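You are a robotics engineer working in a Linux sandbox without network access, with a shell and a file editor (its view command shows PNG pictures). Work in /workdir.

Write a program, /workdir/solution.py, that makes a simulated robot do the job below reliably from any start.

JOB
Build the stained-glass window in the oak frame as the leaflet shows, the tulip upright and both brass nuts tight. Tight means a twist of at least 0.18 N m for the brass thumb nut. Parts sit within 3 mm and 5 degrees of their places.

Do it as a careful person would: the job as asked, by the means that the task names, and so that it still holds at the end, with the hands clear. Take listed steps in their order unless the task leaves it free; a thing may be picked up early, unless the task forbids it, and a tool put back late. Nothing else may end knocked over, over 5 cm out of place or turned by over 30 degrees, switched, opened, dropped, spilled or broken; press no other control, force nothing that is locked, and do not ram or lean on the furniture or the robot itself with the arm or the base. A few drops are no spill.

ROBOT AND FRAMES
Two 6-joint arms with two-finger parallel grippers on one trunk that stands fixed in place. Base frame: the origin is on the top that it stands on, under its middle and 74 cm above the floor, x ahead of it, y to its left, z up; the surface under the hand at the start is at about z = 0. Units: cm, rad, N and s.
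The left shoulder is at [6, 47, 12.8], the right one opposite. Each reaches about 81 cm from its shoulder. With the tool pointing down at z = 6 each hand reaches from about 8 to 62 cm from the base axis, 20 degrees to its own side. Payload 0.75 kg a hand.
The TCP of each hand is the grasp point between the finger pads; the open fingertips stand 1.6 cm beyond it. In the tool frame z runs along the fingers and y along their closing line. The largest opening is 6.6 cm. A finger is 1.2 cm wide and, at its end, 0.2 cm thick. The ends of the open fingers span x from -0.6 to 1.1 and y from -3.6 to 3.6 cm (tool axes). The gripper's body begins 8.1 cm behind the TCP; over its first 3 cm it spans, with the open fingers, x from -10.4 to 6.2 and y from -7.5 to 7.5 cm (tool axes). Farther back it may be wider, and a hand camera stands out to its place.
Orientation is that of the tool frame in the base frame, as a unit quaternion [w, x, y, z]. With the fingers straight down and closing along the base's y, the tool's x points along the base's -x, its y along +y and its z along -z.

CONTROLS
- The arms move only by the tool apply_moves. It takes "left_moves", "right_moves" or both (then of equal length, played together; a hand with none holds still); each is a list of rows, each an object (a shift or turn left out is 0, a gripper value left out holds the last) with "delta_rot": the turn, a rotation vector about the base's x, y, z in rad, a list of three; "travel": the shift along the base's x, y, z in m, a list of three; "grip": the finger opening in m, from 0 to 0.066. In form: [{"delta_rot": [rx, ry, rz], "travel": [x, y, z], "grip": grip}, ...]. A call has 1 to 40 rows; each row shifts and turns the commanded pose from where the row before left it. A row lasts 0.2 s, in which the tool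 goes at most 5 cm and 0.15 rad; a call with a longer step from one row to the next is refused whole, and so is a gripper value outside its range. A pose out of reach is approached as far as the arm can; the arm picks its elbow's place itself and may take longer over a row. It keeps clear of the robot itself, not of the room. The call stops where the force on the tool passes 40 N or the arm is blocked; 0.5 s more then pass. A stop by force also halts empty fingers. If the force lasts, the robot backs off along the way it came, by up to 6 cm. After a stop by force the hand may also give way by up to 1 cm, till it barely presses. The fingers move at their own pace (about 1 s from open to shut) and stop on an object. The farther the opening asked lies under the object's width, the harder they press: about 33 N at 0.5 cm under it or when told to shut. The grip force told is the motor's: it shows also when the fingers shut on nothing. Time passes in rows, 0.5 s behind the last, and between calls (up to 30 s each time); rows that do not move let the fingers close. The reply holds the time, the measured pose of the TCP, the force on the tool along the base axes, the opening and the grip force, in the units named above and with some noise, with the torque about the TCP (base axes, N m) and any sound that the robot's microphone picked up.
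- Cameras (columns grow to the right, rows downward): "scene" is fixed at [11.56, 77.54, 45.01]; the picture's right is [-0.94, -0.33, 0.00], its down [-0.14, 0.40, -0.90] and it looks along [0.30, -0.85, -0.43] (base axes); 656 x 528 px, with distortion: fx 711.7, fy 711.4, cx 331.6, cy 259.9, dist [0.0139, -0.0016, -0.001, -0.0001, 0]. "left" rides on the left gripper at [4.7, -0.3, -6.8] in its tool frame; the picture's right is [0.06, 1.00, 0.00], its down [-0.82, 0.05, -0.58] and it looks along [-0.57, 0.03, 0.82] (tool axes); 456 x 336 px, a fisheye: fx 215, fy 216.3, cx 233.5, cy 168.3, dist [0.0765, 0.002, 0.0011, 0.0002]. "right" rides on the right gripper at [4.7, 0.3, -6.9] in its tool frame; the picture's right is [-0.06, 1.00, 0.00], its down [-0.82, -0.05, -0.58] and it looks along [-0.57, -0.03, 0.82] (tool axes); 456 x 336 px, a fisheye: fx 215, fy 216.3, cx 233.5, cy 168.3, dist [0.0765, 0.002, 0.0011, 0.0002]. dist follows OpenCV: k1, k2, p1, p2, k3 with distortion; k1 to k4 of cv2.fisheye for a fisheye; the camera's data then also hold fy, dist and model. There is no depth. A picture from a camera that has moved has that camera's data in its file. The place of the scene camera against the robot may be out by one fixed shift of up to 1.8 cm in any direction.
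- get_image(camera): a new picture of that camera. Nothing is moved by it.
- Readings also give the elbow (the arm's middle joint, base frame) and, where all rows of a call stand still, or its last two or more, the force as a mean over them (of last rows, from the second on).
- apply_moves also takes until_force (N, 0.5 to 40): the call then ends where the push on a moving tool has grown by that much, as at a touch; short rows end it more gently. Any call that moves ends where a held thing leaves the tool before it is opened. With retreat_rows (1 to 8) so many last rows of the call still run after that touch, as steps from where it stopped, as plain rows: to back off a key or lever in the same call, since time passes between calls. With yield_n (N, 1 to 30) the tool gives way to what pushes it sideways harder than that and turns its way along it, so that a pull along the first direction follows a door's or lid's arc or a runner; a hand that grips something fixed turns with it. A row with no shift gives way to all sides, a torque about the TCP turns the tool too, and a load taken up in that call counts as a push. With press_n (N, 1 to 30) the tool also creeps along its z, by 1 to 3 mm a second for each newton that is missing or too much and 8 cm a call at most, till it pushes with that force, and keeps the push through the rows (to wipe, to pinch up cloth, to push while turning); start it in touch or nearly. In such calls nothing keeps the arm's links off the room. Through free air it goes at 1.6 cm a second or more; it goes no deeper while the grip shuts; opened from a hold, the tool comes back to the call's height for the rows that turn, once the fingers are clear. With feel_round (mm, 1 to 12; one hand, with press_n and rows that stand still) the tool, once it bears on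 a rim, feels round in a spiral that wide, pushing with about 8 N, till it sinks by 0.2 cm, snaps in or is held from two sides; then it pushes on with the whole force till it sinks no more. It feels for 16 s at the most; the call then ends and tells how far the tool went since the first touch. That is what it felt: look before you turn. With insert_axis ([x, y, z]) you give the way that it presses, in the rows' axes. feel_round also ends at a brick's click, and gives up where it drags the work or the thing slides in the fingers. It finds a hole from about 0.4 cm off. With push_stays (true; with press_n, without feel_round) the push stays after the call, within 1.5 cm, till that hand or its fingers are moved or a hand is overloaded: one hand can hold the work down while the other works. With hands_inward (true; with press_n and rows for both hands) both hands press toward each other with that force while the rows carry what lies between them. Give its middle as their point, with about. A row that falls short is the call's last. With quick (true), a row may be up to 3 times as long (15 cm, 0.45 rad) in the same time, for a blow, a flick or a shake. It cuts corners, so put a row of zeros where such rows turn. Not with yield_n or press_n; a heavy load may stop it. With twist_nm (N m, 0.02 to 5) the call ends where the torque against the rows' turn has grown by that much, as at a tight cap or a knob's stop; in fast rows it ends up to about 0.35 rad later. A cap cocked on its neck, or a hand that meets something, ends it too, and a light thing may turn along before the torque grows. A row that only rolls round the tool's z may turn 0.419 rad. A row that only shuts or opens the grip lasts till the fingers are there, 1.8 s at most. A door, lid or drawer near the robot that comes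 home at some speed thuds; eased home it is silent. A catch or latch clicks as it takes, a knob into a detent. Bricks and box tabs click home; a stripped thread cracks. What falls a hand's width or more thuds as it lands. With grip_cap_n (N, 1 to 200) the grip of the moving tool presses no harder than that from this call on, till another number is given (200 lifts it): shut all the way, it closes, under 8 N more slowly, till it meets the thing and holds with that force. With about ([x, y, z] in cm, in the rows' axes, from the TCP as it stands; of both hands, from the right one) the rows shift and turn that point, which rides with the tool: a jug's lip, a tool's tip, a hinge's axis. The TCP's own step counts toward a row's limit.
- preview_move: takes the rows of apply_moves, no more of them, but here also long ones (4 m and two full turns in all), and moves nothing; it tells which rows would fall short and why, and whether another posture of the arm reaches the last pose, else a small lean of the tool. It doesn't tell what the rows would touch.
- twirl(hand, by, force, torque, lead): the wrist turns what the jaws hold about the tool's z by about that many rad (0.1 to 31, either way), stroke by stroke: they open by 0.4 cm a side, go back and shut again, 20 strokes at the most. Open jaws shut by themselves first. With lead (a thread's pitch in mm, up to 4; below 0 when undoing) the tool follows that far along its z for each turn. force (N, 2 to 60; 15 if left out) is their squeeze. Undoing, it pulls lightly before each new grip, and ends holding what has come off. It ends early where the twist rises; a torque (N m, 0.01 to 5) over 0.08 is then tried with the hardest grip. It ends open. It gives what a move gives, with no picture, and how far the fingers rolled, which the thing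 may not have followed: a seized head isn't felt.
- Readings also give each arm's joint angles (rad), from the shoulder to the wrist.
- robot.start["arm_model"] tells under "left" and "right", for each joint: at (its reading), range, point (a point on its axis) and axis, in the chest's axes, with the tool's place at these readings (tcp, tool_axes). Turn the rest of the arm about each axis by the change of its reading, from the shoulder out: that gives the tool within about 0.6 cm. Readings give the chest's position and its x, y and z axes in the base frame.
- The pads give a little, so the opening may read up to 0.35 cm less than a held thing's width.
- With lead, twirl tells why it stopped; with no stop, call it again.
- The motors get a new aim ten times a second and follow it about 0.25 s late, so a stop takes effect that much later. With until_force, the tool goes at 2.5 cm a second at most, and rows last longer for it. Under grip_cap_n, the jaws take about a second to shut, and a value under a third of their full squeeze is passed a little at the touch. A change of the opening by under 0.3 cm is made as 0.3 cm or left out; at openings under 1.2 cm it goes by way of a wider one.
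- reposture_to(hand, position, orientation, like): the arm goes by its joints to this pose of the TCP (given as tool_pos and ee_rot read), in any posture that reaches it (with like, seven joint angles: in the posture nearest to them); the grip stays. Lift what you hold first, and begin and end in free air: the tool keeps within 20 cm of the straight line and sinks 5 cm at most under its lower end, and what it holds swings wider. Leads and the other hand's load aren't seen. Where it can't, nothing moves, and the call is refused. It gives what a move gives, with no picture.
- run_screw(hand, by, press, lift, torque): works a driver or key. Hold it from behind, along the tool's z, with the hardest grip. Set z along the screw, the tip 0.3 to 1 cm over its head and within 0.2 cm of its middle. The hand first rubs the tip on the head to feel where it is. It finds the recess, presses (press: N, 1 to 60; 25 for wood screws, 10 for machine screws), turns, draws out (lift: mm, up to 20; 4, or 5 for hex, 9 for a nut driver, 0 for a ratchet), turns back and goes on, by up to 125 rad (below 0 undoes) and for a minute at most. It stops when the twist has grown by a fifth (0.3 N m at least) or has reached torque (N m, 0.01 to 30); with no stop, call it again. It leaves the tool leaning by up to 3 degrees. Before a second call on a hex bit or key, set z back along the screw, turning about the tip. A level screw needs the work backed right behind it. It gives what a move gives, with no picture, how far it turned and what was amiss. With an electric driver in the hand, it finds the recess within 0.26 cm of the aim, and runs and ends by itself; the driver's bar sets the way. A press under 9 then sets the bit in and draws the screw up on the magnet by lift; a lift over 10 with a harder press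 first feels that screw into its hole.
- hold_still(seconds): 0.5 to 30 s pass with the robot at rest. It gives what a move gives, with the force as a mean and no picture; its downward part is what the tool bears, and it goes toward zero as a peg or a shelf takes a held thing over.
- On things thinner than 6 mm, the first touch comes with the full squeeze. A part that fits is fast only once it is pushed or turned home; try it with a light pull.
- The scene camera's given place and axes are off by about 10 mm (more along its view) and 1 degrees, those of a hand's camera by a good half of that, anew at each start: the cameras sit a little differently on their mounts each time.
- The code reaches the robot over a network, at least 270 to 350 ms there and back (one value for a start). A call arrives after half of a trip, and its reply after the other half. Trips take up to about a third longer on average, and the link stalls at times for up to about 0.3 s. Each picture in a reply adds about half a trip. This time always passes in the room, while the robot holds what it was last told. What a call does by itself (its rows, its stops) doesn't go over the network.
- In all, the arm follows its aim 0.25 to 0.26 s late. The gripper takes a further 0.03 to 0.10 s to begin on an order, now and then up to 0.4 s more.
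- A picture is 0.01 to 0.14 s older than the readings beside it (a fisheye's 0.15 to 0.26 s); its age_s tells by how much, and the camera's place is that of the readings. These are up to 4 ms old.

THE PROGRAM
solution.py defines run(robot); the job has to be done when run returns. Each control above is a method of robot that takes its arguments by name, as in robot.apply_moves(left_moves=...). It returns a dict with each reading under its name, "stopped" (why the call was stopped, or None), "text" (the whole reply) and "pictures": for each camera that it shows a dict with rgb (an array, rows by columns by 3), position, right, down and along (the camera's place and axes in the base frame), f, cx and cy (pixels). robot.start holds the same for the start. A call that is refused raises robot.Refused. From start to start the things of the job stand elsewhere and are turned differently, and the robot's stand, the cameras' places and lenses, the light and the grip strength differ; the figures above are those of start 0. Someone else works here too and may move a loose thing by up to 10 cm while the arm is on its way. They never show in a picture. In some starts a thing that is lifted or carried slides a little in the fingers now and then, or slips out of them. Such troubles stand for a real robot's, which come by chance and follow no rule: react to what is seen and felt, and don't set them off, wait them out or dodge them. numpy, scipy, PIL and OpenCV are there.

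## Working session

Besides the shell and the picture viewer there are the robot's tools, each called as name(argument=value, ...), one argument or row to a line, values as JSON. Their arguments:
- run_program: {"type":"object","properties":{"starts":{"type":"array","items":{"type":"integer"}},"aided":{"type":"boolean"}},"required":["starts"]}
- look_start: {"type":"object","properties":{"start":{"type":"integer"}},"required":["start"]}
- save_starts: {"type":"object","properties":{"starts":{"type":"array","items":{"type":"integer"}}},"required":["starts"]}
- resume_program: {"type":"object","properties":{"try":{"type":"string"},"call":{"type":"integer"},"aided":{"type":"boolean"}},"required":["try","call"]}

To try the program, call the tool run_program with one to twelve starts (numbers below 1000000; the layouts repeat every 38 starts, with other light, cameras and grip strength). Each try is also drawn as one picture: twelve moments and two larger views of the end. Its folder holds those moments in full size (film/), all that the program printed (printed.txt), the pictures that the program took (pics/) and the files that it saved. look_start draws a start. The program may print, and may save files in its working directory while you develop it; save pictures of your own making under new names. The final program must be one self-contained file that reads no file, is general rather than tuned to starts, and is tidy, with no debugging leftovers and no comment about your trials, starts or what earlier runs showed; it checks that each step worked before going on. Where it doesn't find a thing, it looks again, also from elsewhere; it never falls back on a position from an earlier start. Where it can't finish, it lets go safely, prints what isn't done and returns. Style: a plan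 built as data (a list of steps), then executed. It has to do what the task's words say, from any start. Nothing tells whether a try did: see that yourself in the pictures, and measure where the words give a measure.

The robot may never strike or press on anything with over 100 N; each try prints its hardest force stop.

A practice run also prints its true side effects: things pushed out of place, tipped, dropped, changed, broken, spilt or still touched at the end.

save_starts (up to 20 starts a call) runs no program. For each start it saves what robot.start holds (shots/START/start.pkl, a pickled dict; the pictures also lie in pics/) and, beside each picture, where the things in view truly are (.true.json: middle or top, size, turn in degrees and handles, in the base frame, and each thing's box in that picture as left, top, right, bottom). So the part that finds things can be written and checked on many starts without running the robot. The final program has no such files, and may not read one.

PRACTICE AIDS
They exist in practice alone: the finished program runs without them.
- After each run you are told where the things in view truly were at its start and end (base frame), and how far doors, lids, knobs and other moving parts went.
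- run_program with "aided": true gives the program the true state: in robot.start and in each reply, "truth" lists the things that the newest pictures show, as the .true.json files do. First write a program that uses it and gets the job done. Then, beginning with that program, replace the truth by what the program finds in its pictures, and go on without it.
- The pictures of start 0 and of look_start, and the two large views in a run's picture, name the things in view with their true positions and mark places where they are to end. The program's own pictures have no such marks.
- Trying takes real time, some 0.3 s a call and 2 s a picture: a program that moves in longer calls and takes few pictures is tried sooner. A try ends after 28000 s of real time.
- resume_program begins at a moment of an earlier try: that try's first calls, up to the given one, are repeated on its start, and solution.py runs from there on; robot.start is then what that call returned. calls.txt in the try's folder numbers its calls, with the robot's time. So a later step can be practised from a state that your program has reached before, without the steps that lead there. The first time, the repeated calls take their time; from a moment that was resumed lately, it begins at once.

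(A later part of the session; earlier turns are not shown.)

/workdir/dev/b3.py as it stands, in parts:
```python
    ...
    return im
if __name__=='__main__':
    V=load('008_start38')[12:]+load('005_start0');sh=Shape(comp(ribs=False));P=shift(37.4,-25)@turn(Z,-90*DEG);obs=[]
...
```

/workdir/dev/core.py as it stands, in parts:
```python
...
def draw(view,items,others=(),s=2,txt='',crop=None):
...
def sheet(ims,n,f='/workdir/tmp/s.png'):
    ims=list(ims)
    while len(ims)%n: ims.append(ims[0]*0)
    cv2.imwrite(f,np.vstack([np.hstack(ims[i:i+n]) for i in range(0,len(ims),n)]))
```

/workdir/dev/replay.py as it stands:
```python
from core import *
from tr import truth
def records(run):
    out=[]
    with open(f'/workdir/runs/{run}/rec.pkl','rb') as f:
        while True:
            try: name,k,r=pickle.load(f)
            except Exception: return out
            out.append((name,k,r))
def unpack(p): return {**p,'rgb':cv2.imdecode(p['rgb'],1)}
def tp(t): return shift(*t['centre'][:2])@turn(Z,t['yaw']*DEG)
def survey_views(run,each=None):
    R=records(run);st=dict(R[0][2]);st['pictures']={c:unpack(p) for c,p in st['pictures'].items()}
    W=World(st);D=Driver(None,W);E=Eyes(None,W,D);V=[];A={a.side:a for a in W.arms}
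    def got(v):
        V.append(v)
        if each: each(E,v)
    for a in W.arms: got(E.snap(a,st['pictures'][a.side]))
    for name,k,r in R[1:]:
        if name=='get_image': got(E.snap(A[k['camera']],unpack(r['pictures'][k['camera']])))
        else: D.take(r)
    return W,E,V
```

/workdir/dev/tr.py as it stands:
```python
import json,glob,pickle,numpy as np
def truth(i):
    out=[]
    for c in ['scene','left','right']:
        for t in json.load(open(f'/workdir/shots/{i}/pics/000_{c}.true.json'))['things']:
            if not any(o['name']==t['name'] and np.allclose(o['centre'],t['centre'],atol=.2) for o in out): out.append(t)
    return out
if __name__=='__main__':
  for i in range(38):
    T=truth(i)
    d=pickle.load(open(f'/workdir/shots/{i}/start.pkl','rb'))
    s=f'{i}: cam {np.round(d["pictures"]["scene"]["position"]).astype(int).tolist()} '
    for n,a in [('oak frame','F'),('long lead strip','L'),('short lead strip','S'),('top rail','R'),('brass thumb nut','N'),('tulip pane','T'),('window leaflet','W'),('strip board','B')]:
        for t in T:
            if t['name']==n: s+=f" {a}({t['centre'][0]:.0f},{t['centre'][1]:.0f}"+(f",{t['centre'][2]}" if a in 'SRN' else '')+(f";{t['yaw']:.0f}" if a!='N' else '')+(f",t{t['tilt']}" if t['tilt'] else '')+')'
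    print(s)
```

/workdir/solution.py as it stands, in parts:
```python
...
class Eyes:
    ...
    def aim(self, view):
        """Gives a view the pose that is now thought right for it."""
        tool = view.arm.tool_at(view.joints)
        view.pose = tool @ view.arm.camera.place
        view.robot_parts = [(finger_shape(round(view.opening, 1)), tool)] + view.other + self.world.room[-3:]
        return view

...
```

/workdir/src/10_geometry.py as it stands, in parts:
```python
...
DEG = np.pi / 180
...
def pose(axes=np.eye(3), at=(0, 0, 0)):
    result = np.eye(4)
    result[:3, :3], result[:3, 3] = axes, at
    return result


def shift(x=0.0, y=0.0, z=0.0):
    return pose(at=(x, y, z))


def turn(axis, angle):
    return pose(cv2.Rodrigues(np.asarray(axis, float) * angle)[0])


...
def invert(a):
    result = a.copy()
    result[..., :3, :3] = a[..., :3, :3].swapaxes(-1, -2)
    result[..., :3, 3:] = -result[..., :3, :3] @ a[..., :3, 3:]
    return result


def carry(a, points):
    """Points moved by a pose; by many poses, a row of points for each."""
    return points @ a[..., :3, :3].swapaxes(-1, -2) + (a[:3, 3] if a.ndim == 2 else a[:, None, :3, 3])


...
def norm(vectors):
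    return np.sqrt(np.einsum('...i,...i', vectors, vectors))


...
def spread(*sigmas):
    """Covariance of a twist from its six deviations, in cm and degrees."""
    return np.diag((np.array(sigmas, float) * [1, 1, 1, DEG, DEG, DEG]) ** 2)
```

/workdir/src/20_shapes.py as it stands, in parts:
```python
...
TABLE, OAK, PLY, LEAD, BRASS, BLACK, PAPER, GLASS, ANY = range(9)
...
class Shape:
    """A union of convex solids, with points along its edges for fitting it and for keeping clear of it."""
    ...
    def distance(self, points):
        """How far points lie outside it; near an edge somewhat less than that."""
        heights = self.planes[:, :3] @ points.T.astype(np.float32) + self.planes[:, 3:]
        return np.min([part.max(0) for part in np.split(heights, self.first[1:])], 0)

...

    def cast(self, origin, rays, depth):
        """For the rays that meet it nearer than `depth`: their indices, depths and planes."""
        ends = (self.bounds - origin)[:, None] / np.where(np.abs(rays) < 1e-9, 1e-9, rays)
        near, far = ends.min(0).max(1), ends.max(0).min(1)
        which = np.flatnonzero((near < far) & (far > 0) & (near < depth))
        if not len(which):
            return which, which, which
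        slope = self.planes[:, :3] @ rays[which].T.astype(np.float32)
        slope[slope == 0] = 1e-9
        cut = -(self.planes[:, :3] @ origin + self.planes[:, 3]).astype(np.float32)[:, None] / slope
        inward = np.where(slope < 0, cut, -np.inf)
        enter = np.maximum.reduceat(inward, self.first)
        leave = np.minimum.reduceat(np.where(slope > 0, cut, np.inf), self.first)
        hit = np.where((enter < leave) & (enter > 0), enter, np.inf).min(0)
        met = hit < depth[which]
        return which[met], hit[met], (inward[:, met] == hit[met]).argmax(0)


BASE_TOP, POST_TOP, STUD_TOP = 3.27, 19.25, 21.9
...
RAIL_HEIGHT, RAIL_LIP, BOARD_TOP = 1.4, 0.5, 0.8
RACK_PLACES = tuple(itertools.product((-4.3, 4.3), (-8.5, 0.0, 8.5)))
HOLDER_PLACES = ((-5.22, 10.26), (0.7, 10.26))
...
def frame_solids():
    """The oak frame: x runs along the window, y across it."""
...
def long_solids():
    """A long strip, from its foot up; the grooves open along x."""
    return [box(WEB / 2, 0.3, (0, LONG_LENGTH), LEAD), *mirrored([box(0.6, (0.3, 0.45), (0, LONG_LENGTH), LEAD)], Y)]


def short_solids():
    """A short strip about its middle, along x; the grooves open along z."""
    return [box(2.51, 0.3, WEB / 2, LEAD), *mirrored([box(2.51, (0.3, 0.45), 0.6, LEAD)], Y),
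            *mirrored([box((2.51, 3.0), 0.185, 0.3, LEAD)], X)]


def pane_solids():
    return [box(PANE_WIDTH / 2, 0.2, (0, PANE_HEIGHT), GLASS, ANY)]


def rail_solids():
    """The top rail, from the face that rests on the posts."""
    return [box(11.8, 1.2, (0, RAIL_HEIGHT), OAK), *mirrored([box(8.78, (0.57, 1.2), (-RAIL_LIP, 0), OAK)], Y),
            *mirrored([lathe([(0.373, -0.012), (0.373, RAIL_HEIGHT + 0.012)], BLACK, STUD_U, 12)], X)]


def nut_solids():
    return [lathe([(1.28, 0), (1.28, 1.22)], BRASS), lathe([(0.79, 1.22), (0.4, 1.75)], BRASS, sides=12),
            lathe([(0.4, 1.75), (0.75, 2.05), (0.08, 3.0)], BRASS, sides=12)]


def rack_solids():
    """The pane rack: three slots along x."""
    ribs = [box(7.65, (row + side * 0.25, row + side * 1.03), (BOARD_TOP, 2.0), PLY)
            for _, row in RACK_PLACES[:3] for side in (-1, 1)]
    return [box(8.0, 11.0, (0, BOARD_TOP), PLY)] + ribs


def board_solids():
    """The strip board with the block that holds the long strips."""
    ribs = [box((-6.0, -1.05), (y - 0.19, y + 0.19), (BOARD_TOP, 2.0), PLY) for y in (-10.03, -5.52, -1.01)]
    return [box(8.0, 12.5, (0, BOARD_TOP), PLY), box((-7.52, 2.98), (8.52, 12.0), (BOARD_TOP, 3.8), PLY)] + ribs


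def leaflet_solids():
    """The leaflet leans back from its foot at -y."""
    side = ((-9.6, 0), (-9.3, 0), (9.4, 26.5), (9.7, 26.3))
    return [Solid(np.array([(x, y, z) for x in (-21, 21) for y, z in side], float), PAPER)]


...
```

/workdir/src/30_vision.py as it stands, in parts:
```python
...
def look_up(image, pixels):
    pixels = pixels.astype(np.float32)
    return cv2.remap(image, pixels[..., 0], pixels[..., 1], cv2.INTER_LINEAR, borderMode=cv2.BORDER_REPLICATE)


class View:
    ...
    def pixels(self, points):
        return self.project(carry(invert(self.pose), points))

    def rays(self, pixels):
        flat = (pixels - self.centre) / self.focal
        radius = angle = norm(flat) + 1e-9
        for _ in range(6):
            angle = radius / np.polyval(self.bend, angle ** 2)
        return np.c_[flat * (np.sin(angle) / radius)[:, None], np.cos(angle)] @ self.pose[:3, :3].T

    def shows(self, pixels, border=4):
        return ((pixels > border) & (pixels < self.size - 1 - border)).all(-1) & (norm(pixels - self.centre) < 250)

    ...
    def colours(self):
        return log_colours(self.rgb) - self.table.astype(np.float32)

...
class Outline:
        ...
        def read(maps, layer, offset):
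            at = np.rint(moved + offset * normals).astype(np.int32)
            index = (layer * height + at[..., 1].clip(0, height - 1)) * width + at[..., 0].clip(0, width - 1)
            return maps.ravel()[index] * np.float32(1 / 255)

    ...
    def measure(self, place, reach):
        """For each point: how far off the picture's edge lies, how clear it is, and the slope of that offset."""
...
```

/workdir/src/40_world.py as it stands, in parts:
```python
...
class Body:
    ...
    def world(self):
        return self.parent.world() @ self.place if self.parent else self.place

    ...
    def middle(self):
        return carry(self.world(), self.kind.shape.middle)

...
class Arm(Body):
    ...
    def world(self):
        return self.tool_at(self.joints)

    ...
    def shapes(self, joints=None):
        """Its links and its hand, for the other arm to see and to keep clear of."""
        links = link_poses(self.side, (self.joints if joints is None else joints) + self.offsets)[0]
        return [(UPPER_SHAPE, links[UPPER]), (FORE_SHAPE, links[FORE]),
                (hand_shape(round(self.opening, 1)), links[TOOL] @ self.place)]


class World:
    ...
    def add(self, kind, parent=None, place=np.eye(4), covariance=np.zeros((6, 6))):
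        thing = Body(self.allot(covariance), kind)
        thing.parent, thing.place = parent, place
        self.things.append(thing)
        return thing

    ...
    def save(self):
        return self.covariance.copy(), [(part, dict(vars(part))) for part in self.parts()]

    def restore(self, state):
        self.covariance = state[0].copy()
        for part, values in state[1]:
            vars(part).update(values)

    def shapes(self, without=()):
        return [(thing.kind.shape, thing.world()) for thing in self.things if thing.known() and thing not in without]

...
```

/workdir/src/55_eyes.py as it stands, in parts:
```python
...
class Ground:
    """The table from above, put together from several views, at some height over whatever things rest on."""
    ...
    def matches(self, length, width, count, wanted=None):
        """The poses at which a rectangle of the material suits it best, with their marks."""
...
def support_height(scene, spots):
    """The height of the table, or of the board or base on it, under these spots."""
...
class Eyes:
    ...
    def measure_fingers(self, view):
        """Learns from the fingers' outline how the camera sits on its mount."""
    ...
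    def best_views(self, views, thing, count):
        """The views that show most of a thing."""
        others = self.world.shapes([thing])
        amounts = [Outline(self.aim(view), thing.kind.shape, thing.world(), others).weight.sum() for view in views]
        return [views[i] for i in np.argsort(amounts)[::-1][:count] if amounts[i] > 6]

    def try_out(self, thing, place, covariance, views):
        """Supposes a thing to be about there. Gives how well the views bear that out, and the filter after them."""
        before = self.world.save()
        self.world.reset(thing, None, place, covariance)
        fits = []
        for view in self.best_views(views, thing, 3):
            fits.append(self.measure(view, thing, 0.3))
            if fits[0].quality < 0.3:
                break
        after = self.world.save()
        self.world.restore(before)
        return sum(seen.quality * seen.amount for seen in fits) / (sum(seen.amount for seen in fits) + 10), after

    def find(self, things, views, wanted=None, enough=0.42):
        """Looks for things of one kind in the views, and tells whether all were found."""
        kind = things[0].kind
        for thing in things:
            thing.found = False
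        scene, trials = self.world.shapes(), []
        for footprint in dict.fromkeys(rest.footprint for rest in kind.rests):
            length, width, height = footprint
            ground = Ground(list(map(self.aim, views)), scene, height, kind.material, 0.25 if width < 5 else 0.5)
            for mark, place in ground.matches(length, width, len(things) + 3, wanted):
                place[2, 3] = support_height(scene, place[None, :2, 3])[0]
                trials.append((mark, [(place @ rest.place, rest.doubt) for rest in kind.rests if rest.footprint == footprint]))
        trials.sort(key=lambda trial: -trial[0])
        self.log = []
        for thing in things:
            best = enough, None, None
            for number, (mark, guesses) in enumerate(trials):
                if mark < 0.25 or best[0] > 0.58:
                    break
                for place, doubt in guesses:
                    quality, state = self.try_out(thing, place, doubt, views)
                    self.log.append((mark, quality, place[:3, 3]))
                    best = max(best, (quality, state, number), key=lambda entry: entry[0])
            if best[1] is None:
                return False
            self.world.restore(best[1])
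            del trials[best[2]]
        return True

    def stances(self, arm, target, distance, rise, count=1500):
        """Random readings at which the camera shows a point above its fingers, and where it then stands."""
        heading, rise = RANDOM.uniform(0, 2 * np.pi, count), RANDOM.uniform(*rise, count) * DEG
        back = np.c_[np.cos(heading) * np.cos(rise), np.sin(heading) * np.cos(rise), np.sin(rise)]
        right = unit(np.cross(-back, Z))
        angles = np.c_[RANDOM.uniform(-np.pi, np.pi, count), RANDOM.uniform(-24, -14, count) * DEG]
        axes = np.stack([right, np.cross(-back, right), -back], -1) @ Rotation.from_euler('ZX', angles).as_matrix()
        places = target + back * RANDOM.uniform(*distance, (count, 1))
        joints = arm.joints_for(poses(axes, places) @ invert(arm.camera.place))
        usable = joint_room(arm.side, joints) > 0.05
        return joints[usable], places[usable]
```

View /workdir/tmp/s.png

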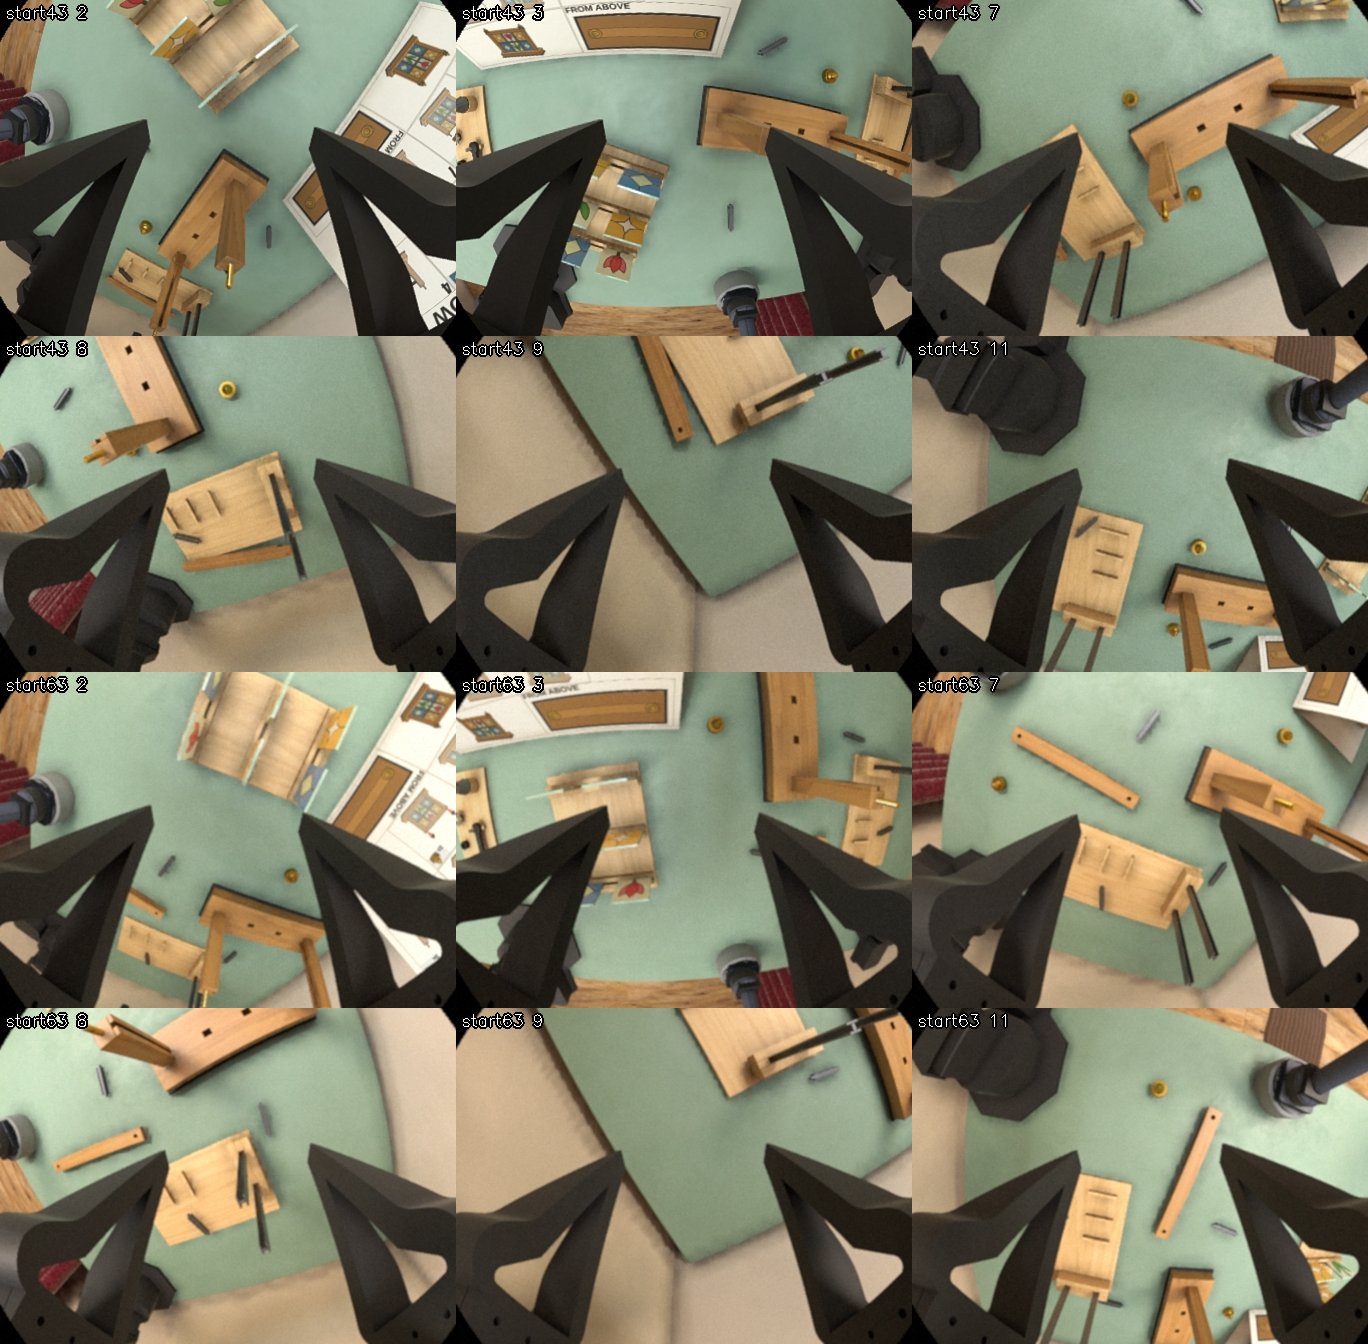

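```bash
cd /workdir; python3 - <<'E'
import re
p='src/55_eyes.py';s=open(p).read()
a=s.index("    def find(self, things");b=s.index("    def stances(")
s=s[:a]+'''    def suppose(self, thing, place, views, rests, good=0.72):
        """Tries the ways in which a thing may rest about there; gives the best mark and the filter after it."""
        best = -1.0, None
        for rest in rests:
            quality, state = self.try_out(thing, place @ rest.place, rest.doubt, views)
            best = max(best, (quality - rest.rarity, state), key=lambda entry: entry[0])
            if best[0] > good:
                break
        return best

    def find(self, things, views, wanted=None, rare=False):
        """Looks for things of one kind in the views, and tells whether all were found."""
        kind, spots = things[0].kind, []
        for thing in things:
            thing.found = False
        scene, rests = self.world.shapes(), [rest for rest in kind.rests if rare or rest.rarity < RARE]
        for footprint in dict.fromkeys(rest.footprint for rest in rests):
            length, width, height = footprint
            ground = Ground(list(map(self.aim, views)), scene, height, kind.material, 0.25 if width < 3 else 0.5)
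            for mark, place in ground.matches(length, width, len(things) + 3, wanted):
                place[2, 3] = support_height(scene, place[None, :2, 3])[0]
                if rare or place[2, 3] < BASE_TOP:
                    spots.append((0.4 * mark, place, [rest for rest in rests if rest.footprint == footprint]))
        spots.sort(key=lambda spot: -spot[0])
        self.log = []
        for thing in things:
            best = 0.72, None, None
            for number, (mark, place, rests) in enumerate(spots):
                if mark + 0.62 < best[0]:
                    break
                quality, state = self.suppose(thing, place, views, rests)
                self.log.append((mark, quality))
                if quality > 0.36 and mark + quality > best[0]:
                    best = mark + quality, state, number
            if best[1] is None:
                return False
            self.world.restore(best[1])
            del spots[best[2]]
        return True

'''+s[b:]
s=s.replace('''        after = self.world.save()
        self.world.restore(before)
        return sum(seen.quality * seen.amount for seen in fits) / (sum(seen.amount for seen in fits) + 10), after
''','''        quality = sum(seen.quality * seen.amount for seen in fits) / (sum(seen.amount for seen in fits) + 10)
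        others = self.world.shapes([thing] + [other for other in self.world.things if other.parent is thing])
        overlap = thing.kind.shape.overlap(thing.world(), others)
        after = self.world.save()
        self.world.restore(before)
        return quality - overlap, after
''')
open(p,'w').write(s)
p='src/20_shapes.py';s=open(p).read()
s=s.replace('''    def cast(self, origin, rays, depth):''','''    def overlap(self, place, others):
        """The share of its edges that lie inside other shapes."""
        points = carry(place, self.rim)
        return sum(np.mean(shape.distance(carry(invert(at), points)) < -0.12) for shape, at in others)

    def cast(self, origin, rays, depth):''')
open(p,'w').write(s)
E
cat > src/35_kinds.py <<'E'


# ---------------------------------------------------------------- the things of the job

# A thing rests in one of a few ways. Each gives its pose against the middle of its footprint, the
# footprint's length, width and height, how far the pose may be off that, and how rare it is.
Rest = namedtuple('Rest', 'place footprint doubt rarity', defaults=(0.0,))
Kind = namedtuple('Kind', 'name shape material rests')
RARE = 0.05
FLAT = spread(0.9, 0.9, 0.01, 0.03, 0.03, 3.5)
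BOTH_WAYS = np.eye(4), turn(Z, np.pi)

FRAME = Kind('oak frame', Shape(frame_solids()), OAK, [Rest(np.eye(4), (26.0, 8.6, BASE_TOP), FLAT)])
RACK = Kind('pane rack', Shape(rack_solids()), PLY, [Rest(np.eye(4), (16.0, 22.0, BOARD_TOP), FLAT)])
BOARD = Kind('strip board', Shape(board_solids()), PLY, [Rest(way, (16.0, 25.0, BOARD_TOP), FLAT) for way in BOTH_WAYS])
LEAFLET = Kind('leaflet', Shape(leaflet_solids(), 0.4), PAPER,
               [Rest(way @ shift(y=8.0), (42.0, 3.0, 1.0), spread(1.5, 1.2, 0.01, 0.03, 0.03, 2.5)) for way in BOTH_WAYS])
RAIL = Kind('top rail', Shape(rail_solids()), OAK,
            [Rest(shift(z=RAIL_LIP + 0.1), (23.6, 2.4, 1.6), spread(0.6, 0.4, 0.3, 4, 2.5, 2.5))] +
            [Rest(way @ shift(y=0.2, z=0.9) @ turn(X, 22 * DEG), (23.6, 2.4, 1.6), spread(0.6, 0.4, 0.4, 4, 1.5, 2.5), 0.02)
             for way in BOTH_WAYS])
NUT = Kind('brass nut', Shape(nut_solids()), BRASS, [Rest(np.eye(4), (2.3, 2.3, 1.2), spread(0.4, 0.4, 0.2, 3, 3, 0.1))])
SHORT = Kind('short strip', Shape(short_solids()), LEAD,
             [Rest(shift(z=0.6), (5.6, 1.1, 0.8), spread(0.4, 0.3, 0.25, 5, 8, 5)),
              Rest(shift(z=0.45) @ turn(X, np.pi / 2), (5.6, 1.1, 0.8), spread(0.4, 0.25, 0.3, 5, 5, 8), 0.04)])
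LONG = Kind('long strip', Shape(long_solids()), LEAD, [])
PANE = Kind('pane', Shape(pane_solids()), GLASS, [])
E
cd dev; (python3 d1.py 43 47 50 39 58 > ../tmp/a.txt 2>&1 &  python3 d1.py 52 63 66 69 59 > ../tmp/b.txt 2>&1; wait); cat ../tmp/a.txt ../tmp/b.txt | grep -v "oak\|rack\|board\|nut" | cut -c1-260
```

```text
010_start43
leaflet | True | 3.9s | 0.35/0.56 0.34/0.38 0.33/0.52 0.32/0.54 | [56.61 49.97 13.25]
top rail | True | 4.2s | 0.52/0.70 | [-1.02 -0.08  0.06] y-0 tilt 25/24
short strip | True | 3.6s | 0.50/0.61 0.48/0.62 0.47/0.62 | [-0.82  0.01  0.01] y-1 tilt 3/0 | [-0.33 -0.38 -0.02] y-1 tilt 87/0 | [-0.1   0.06  0.07] y-1 tilt 8/0
cpu 21 223 MB
010_start47
leaflet | False | 3.6s | 0.31/0.31 0.25/0.40 0.23/0.29 0.21/0.15
top rail | True | 3.2s | 0.53/0.77 | [ 0.59  0.08 -0.07] y1 tilt 2/0
short strip | True | 4.3s | 0.49/0.62 0.47/0.57 0.46/0.63 0.47/0.56 0.46/0.46 0.44/0.50 0.43/0.46 | [ 0.91  0.26 -0.03] y1 tilt 4/0 | [ 0.45  0.28 -0.15] y-2 tilt 9/0 | [ 0.84  0.13 -0.16] y1 tilt 88/0
cpu 20 227 MB
010_start50
leaflet | True | 3.1s | 0.29/0.45 0.27/0.10 0.26/0.09 0.25/0.29 | [56.26 15.26 13.25]
top rail | True | 3.2s | 0.51/0.81 | [ 0.15 -0.3  -0.06] y0 tilt 3/4
short strip | True | 3.6s | 0.50/0.57 0.47/0.61 0.50/0.65 0.43/0.63 | [ 0.26 -0.22  0.  ] y2 tilt 5/0 | [-27.03  18.27  -0.74] y-67 tilt 5/0 | [ 0.15 -0.36  0.22] y-0 tilt 2/0
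cpu 18 228 MB
010_start39
leaflet | False | 3.1s | 0.31/0.38 0.27/0.29 0.24/0.43 0.23/0.39
top rail | True | 3.4s | 0.47/0.70 | [-0.61 -0.58 -0.81] y-0 tilt 2/4
short strip | True | 3.8s | 0.48/0.63 0.48/0.59 0.46/0.67 0.48/0.62 | [-0.31 -0.39  0.05] y-1 tilt 3/0 | [-0.07 -0.26  0.02] y-2 tilt 2/0 | [-0.43 -0.56  0.13] y-1 tilt 5/0
cpu 18 228 MB
010_start58
leaflet | True | 3.2s | 0.34/0.49 0.32/0.20 0.28/0.36 0.28/0.70 | [57.51 29.31 13.25]
top rail | True | 3.4s | 0.56/0.78 | [ 0.18 -0.2  -0.06] y-0 tilt 25/24
short strip | True | 3.8s | 0.51/0.72 0.49/0.59 0.49/0.60 0.49/0.59 | [ 0.25 -0.18 -0.14] y-0 tilt 90/0 | [ 0.25 -0.17 -0.26] y-1 tilt 89/0 | [ 0.25 -0.12  0.07] y0 tilt 3/0
cpu 18 228 MB
010_start52
leaflet | True | 2.2s | 0.32/0.63 | [60.32  4.59 13.25]
top rail | True | 3.6s | 0.56/0.79 | [-0.2  -0.23 -0.07] y0 tilt 1/0
short strip | True | 3.4s | 0.50/0.64 0.47/0.62 0.45/0.65 | [-0.43 -0.2  -0.16] y-1 tilt 82/0 | [-0.42 -0.27  0.1 ] y0 tilt 5/0 | [-0.23 -0.42  0.26] y-1 tilt 1/0
cpu 17 217 MB
010_start63
leaflet | True | 3.5s | 0.33/0.26 0.31/0.50 0.31/0.33 0.30/0.52 | [57.47 35.28 13.25]
top rail | True | 3.5s | 0.55/0.64 | [ 0.12 -0.03  0.  ] y-0 tilt 6/0
short strip | True | 4.8s | 0.47/0.61 0.46/0.62 0.47/0.59 0.45/0.49 0.45/0.52 0.42/0.42 0.40/0.42 0.40/0.44 | [ 0.13 -0.01 -0.18] y-1 tilt 88/0 | [ 0.16  0.21 -0.04] y1 tilt 88/0 | [ 0.03  0.03 -0.18] y-1 tilt 2/0
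cpu 20 224 MB
010_start66
leaflet | True | 2.9s | 0.32/0.11 0.29/0.60 | [53.6  17.25 13.25]
top rail | True | 3.3s | 0.44/0.75 | [ 0.22  0.13 -0.1 ] y1 tilt 2/0
short strip | True | 4.5s | 0.47/0.65 0.46/0.36 0.44/0.60 0.43/0.45 0.46/0.38 0.43/0.51 0.41/0.53 0.39/0.31 | [-0.1   0.29 -0.08] y0 tilt 2/0 | [ 0.07 -0.07 -0.25] y0 tilt 85/0 | [-4.91  8.04 -0.02] y-25 tilt 87/90
cpu 19 228 MB
010_start69
leaflet | True | 1.8s | 0.35/0.49 0.34/0.66 | [58.72 29.62 13.25]
top rail | True | 3.3s | 0.53/0.70 | [-0.25 -0.3  -0.1 ] y-1 tilt 22/24
short strip | True | 3.5s | 0.50/0.66 0.48/0.66 0.48/0.63 | [-0.16 -0.19 -0.04] y-0 tilt 2/0 | [ 0.09 -0.09 -0.17] y0 tilt 86/0 | [-0.15 -0.32  0.04] y-0 tilt 2/0
cpu 16 228 MB
010_start59
leaflet | True | 2.6s | 0.32/0.55 0.29/0.39 | [61.2  20.68 13.25]
top rail | True | 3.5s | 0.50/0.68 | [ 0.28  0.11 -0.02] y1 tilt 4/0
short strip | True | 3.4s | 0.48/0.67 0.48/0.61 0.47/0.54 0.47/0.58 | [ 0.2   0.26 -0.08] y-1 tilt 78/0 | [0.09 0.13 0.07] y-1 tilt 2/0 | [ 0.08  0.07 -0.25] y-2 tilt 5/14
cpu 18 229 MB
```

```bash
cd /workdir/dev; cat > d3.py <<'E'
from replay import *
def setup(run,kinds=None):
    run='010_start'+run;W,E,V=survey_views(run);T={}
    for v in V[:4]+V[7:9]: E.measure_fingers(v)
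    for kind,n in((FRAME,1),(RACK,1),(BOARD,1),(LEAFLET,1),(RAIL,1),(NUT,2),(SHORT,3))[:kinds]:
        ts=T[kind.name]=[W.add(kind) for i in range(n)]
        if kind is RACK: T['pane']=[W.add(PANE,ts[0],shift(x,y,BOARD_TOP),spread(.05,.03,.01,.3,.05,.3)) for x,y in RACK_PLACES]
        if kind is BOARD: T['long']=[W.add(LONG,ts[0],shift(x,y,BOARD_TOP),spread(.03,.03,.01,.2,.2,1)) for x,y in HOLDER_PLACES]
        ok=E.find(ts,V)
        if ok and kind in(FRAME,RACK,BOARD):
            for v in E.best_views(V,ts[0],9)[3:]: E.measure(v,ts[0])
    return W,E,V,T
if __name__=='__main__':
    ims=[]
    for run,ids in (('66',(7,8,11)),('39',(7,10,11)),('47',(0,2,3)),('58',(0,2,3))):
        W,E,V,T=setup(run)
        ims+=[draw(E.aim(V[i]),W.shapes(),s=1,txt=run+' %d'%i) for i in ids]
    sheet(ims,3)
E
python3 d3.py
```

```text
(no output)
```

View /workdir/tmp/s.png

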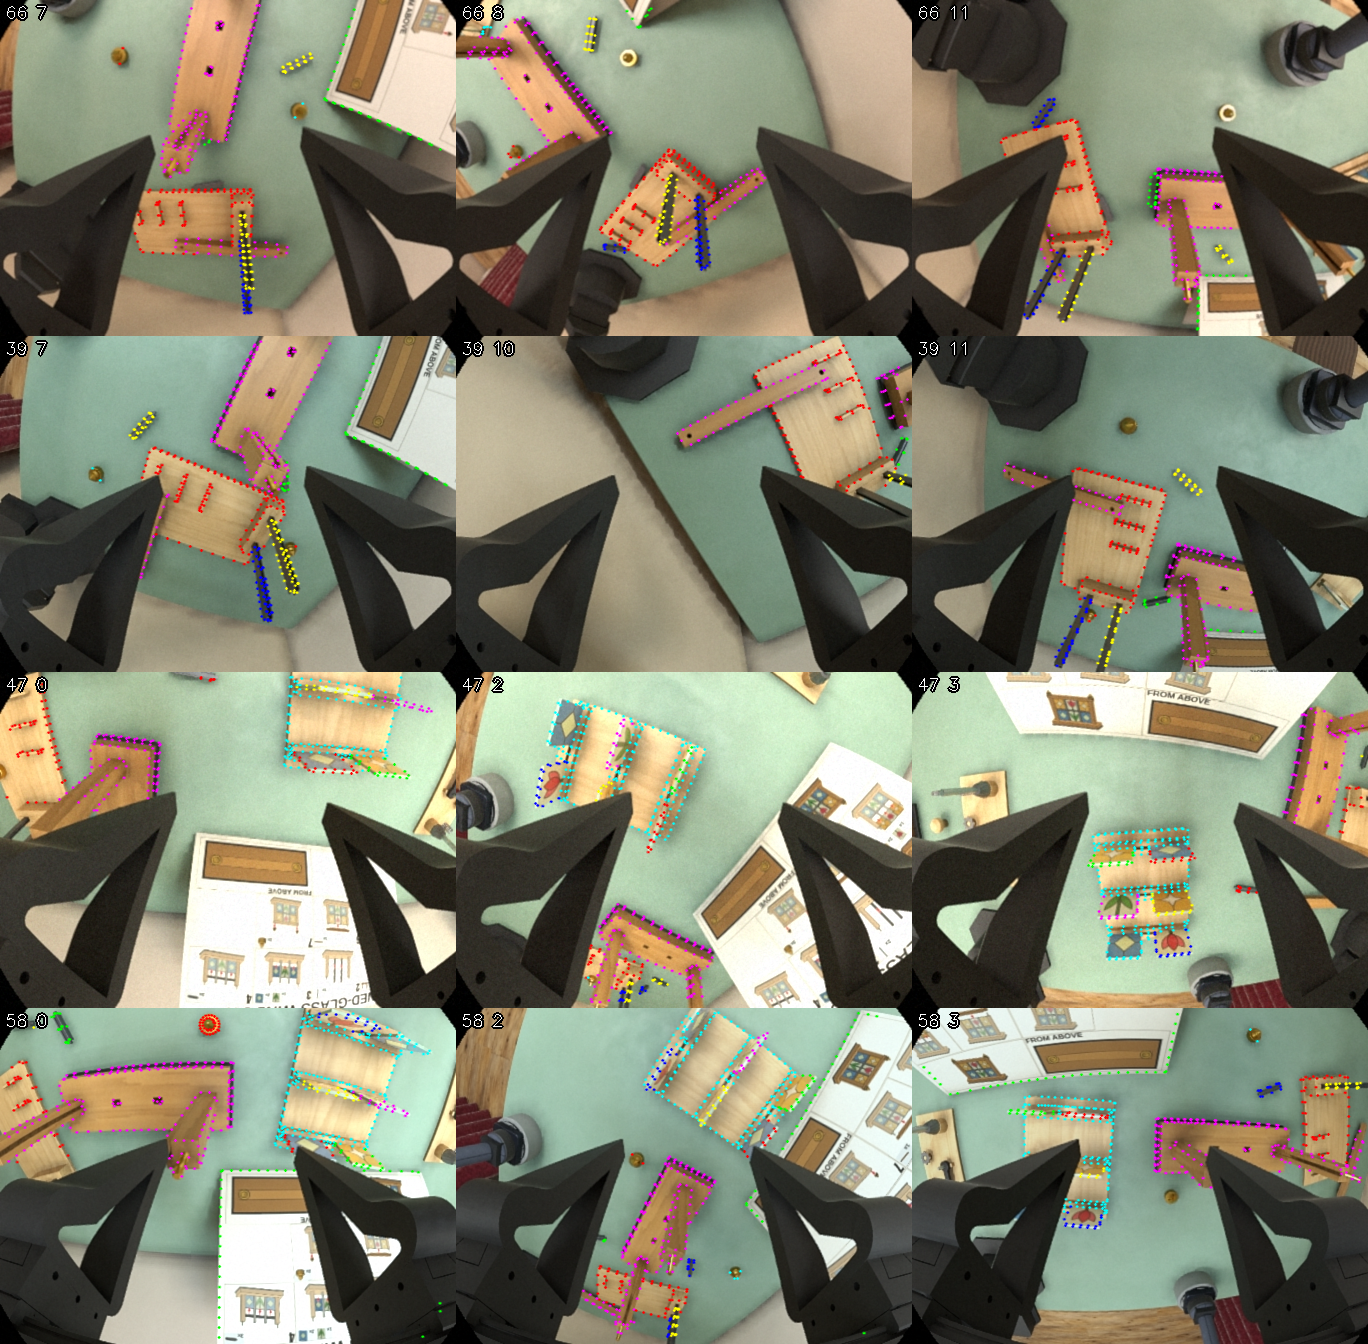

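```bash
cd /workdir/dev; cat > d4.py <<'E'
from d3 import *
ims=[]
for run in ('47','39','43','50','52'):
    W,E,V,T=setup(run,1)
    a=Ground(list(map(E.aim,V)),W.shapes(),0.0,PAPER,.5);b=Ground(V,W.shapes(),0.0,TABLE,.5)
    im=np.dstack([a.seen*60,b.suits*255*b.seen,a.suits*255*a.seen]).astype(np.uint8)
    ims.append(cv2.resize(im[::-1],None,fx=2,fy=2))
sheet(ims,5)
E
python3 d4.py
```

```text
(no output)
```

View /workdir/tmp/s.png

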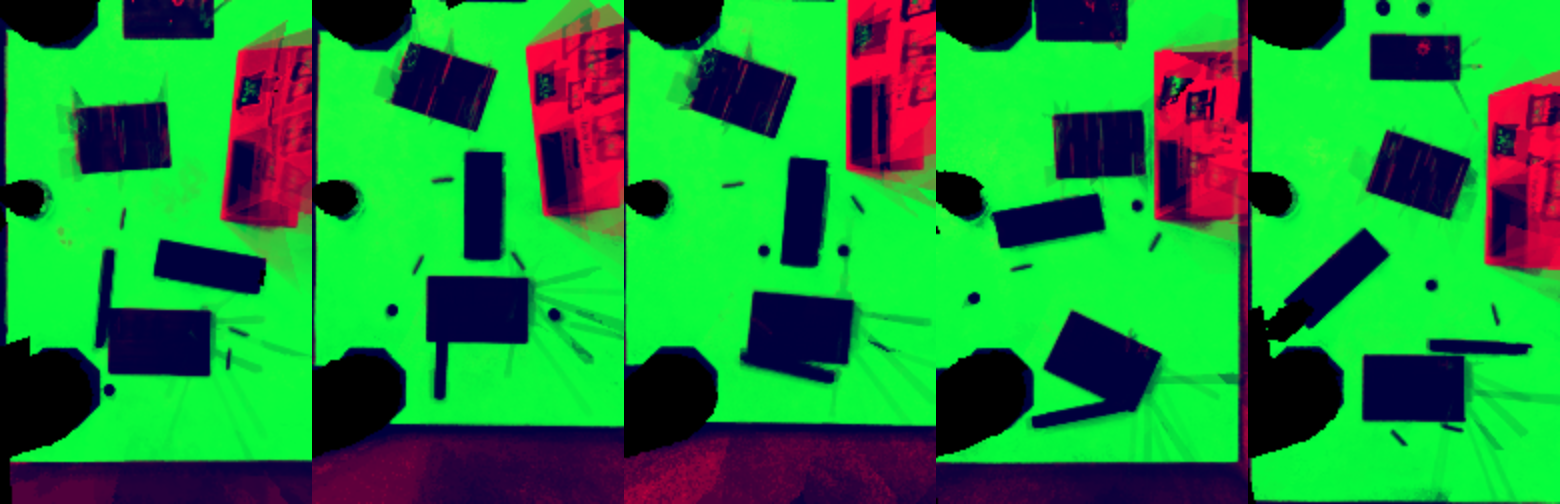

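```bash
cd /workdir/dev; cat > d5.py <<'E'
from d3 import *
rows=[]
for run in ('47','39','50','63','69'):
    W,E,V,T=setup(run,2);ims=[]
    g=np.array([(x,0,z) for z in np.linspace(7.2,.4,18) for x in np.linspace(-2.7,2.7,14)])
    for p in sorted(T['pane'],key=lambda p:-p.middle()[0]//7*100+p.middle()[1]):
        tot=np.zeros((len(g),3));w=np.zeros(len(g))+1e-9
        for v in map(E.aim,V):
            eye=carry(invert(p.world()),v.pose[:3,3]);P=carry(p.world(),g+Y*.2*np.sign(eye[1]));px=v.pixels(P);d=norm(P-v.pose[:3,3])
            ok=v.shows(px)&(v.cast(v.rays(px),W.shapes()+v.robot_parts)[0]>d-.3)
            k=ok*(abs(eye[1])/d**2*30)**3
            tot+=k[:,None]*look_up(v.colours(),px[None])[0];w+=k
        c=tot/w[:,None];m=w>1e-3
        print(run,np.round(p.middle()[:2]),'%.3f %.2f'%(w.mean(),m.mean()),c[m].mean(0),np.percentile(c[m,0],[10,90]),np.percentile(c[m,1],[10,90]))
        ims.append(cv2.resize((np.exp(np.c_[c[:,1]+c[:,2],c[:,2],c[:,0]+c[:,2]])*[150,170,140]).clip(0,255).reshape(18,14,3).astype(np.uint8),None,fx=6,fy=6))
    rows+=ims
sheet(rows,12)
E
python3 d5.py
```

```text
47 [32. 12.] 0.066 0.93 [ 0.1   0.04 -0.22] [0.   0.17] [-0.13  0.15]
47 [31. 20.] 0.035 0.89 [ 0.31 -0.39 -0.16] [0.25 0.37] [-0.54 -0.2 ]
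47 [23. 11.] 0.109 0.94 [ 0.38 -0.54 -0.3 ] [0.31 0.43] [-0.73 -0.22]
47 [22. 19.] 0.090 0.89 [ 0.12 -0.25 -0.3 ] [-0.04  0.21] [-0.53 -0.09]
47 [15. 10.] 0.236 0.89 [ 0.41 -0.12 -0.34] [0.19 0.85] [-0.16 -0.06]
47 [14. 19.] 0.203 0.89 [ 0.04  0.06 -0.39] [-0.06  0.17] [-0.19  0.19]
39 [32. 21.] 0.028 0.89 [ 0.05  0.08 -0.26] [-0.08  0.15] [-0.13  0.2 ]
39 [34. 29.] 0.004 0.89 [ 0.35 -0.36 -0.07] [0.31 0.38] [-0.47 -0.24]
39 [24. 24.] 0.094 0.89 [ 0.39 -0.53 -0.27] [0.3  0.43] [-0.71 -0.21]
39 [26. 32.] 0.018 0.89 [ 0.13 -0.19 -0.07] [0.04 0.22] [-0.39 -0.06]
39 [15. 27.] 0.176 0.89 [ 0.41 -0.1  -0.37] [0.19 0.9 ] [-0.14 -0.01]
39 [18. 35.] 0.063 0.89 [ 0.03  0.08 -0.28] [-0.06  0.15] [-0.16  0.2 ]
50 [41. 10.] 0.042 0.89 [ 0.08  0.07 -0.19] [-0.04  0.17] [-0.11  0.18]
50 [41. 18.] 0.108 0.89 [ 0.36 -0.49 -0.19] [0.28 0.4 ] [-0.65 -0.2 ]
50 [33.  9.] 0.041 0.89 [ 0.37 -0.48 -0.27] [0.29 0.42] [-0.66 -0.22]
50 [33. 18.] 0.055 0.89 [ 0.13 -0.23 -0.23] [0.03 0.21] [-0.45 -0.09]
50 [24.  9.] 0.083 0.89 [ 0.41 -0.12 -0.32] [0.2  0.85] [-0.17 -0.05]
50 [24. 17.] 0.059 0.89 [ 0.09  0.02 -0.34] [-0.04  0.17] [-0.15  0.17]
63 [40. 24.] 0.171 0.89 [ 0.08  0.08 -0.19] [-0.03  0.17] [-0.15  0.21]
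63 [39. 32.] 0.116 0.89 [ 0.36 -0.46 -0.05] [0.29 0.4 ] [-0.62 -0.21]
63 [32. 23.] 0.034 0.89 [ 0.35 -0.37 -0.1 ] [0.28 0.38] [-0.5 -0.2]
63 [31. 31.] 0.010 0.89 [ 0.16 -0.16  0.02] [0.06 0.23] [-0.31 -0.04]
63 [23. 22.] 0.082 0.89 [ 0.39 -0.11 -0.3 ] [0.19 0.83] [-0.14 -0.05]
63 [22. 30.] 0.035 0.89 [ 0.12  0.02 -0.26] [0.03 0.19] [-0.15  0.16]
69 [30. 17.] 0.051 0.89 [ 0.1   0.04 -0.25] [-0.02  0.18] [-0.15  0.16]
69 [28. 25.] 0.023 0.89 [ 0.29 -0.31 -0.09] [0.19 0.37] [-0.52 -0.13]
69 [21. 15.] 0.126 0.89 [ 0.39 -0.53 -0.28] [0.32 0.44] [-0.71 -0.21]
69 [20. 24.] 0.113 0.89 [ 0.13 -0.23 -0.19] [-0.02  0.21] [-0.51 -0.09]
69 [13. 14.] 0.230 0.89 [ 0.42 -0.12 -0.3 ] [0.19 0.89] [-0.17 -0.05]
69 [12. 22.] 0.229 0.89 [ 0.04  0.07 -0.33] [-0.08  0.16] [-0.19  0.21]
```

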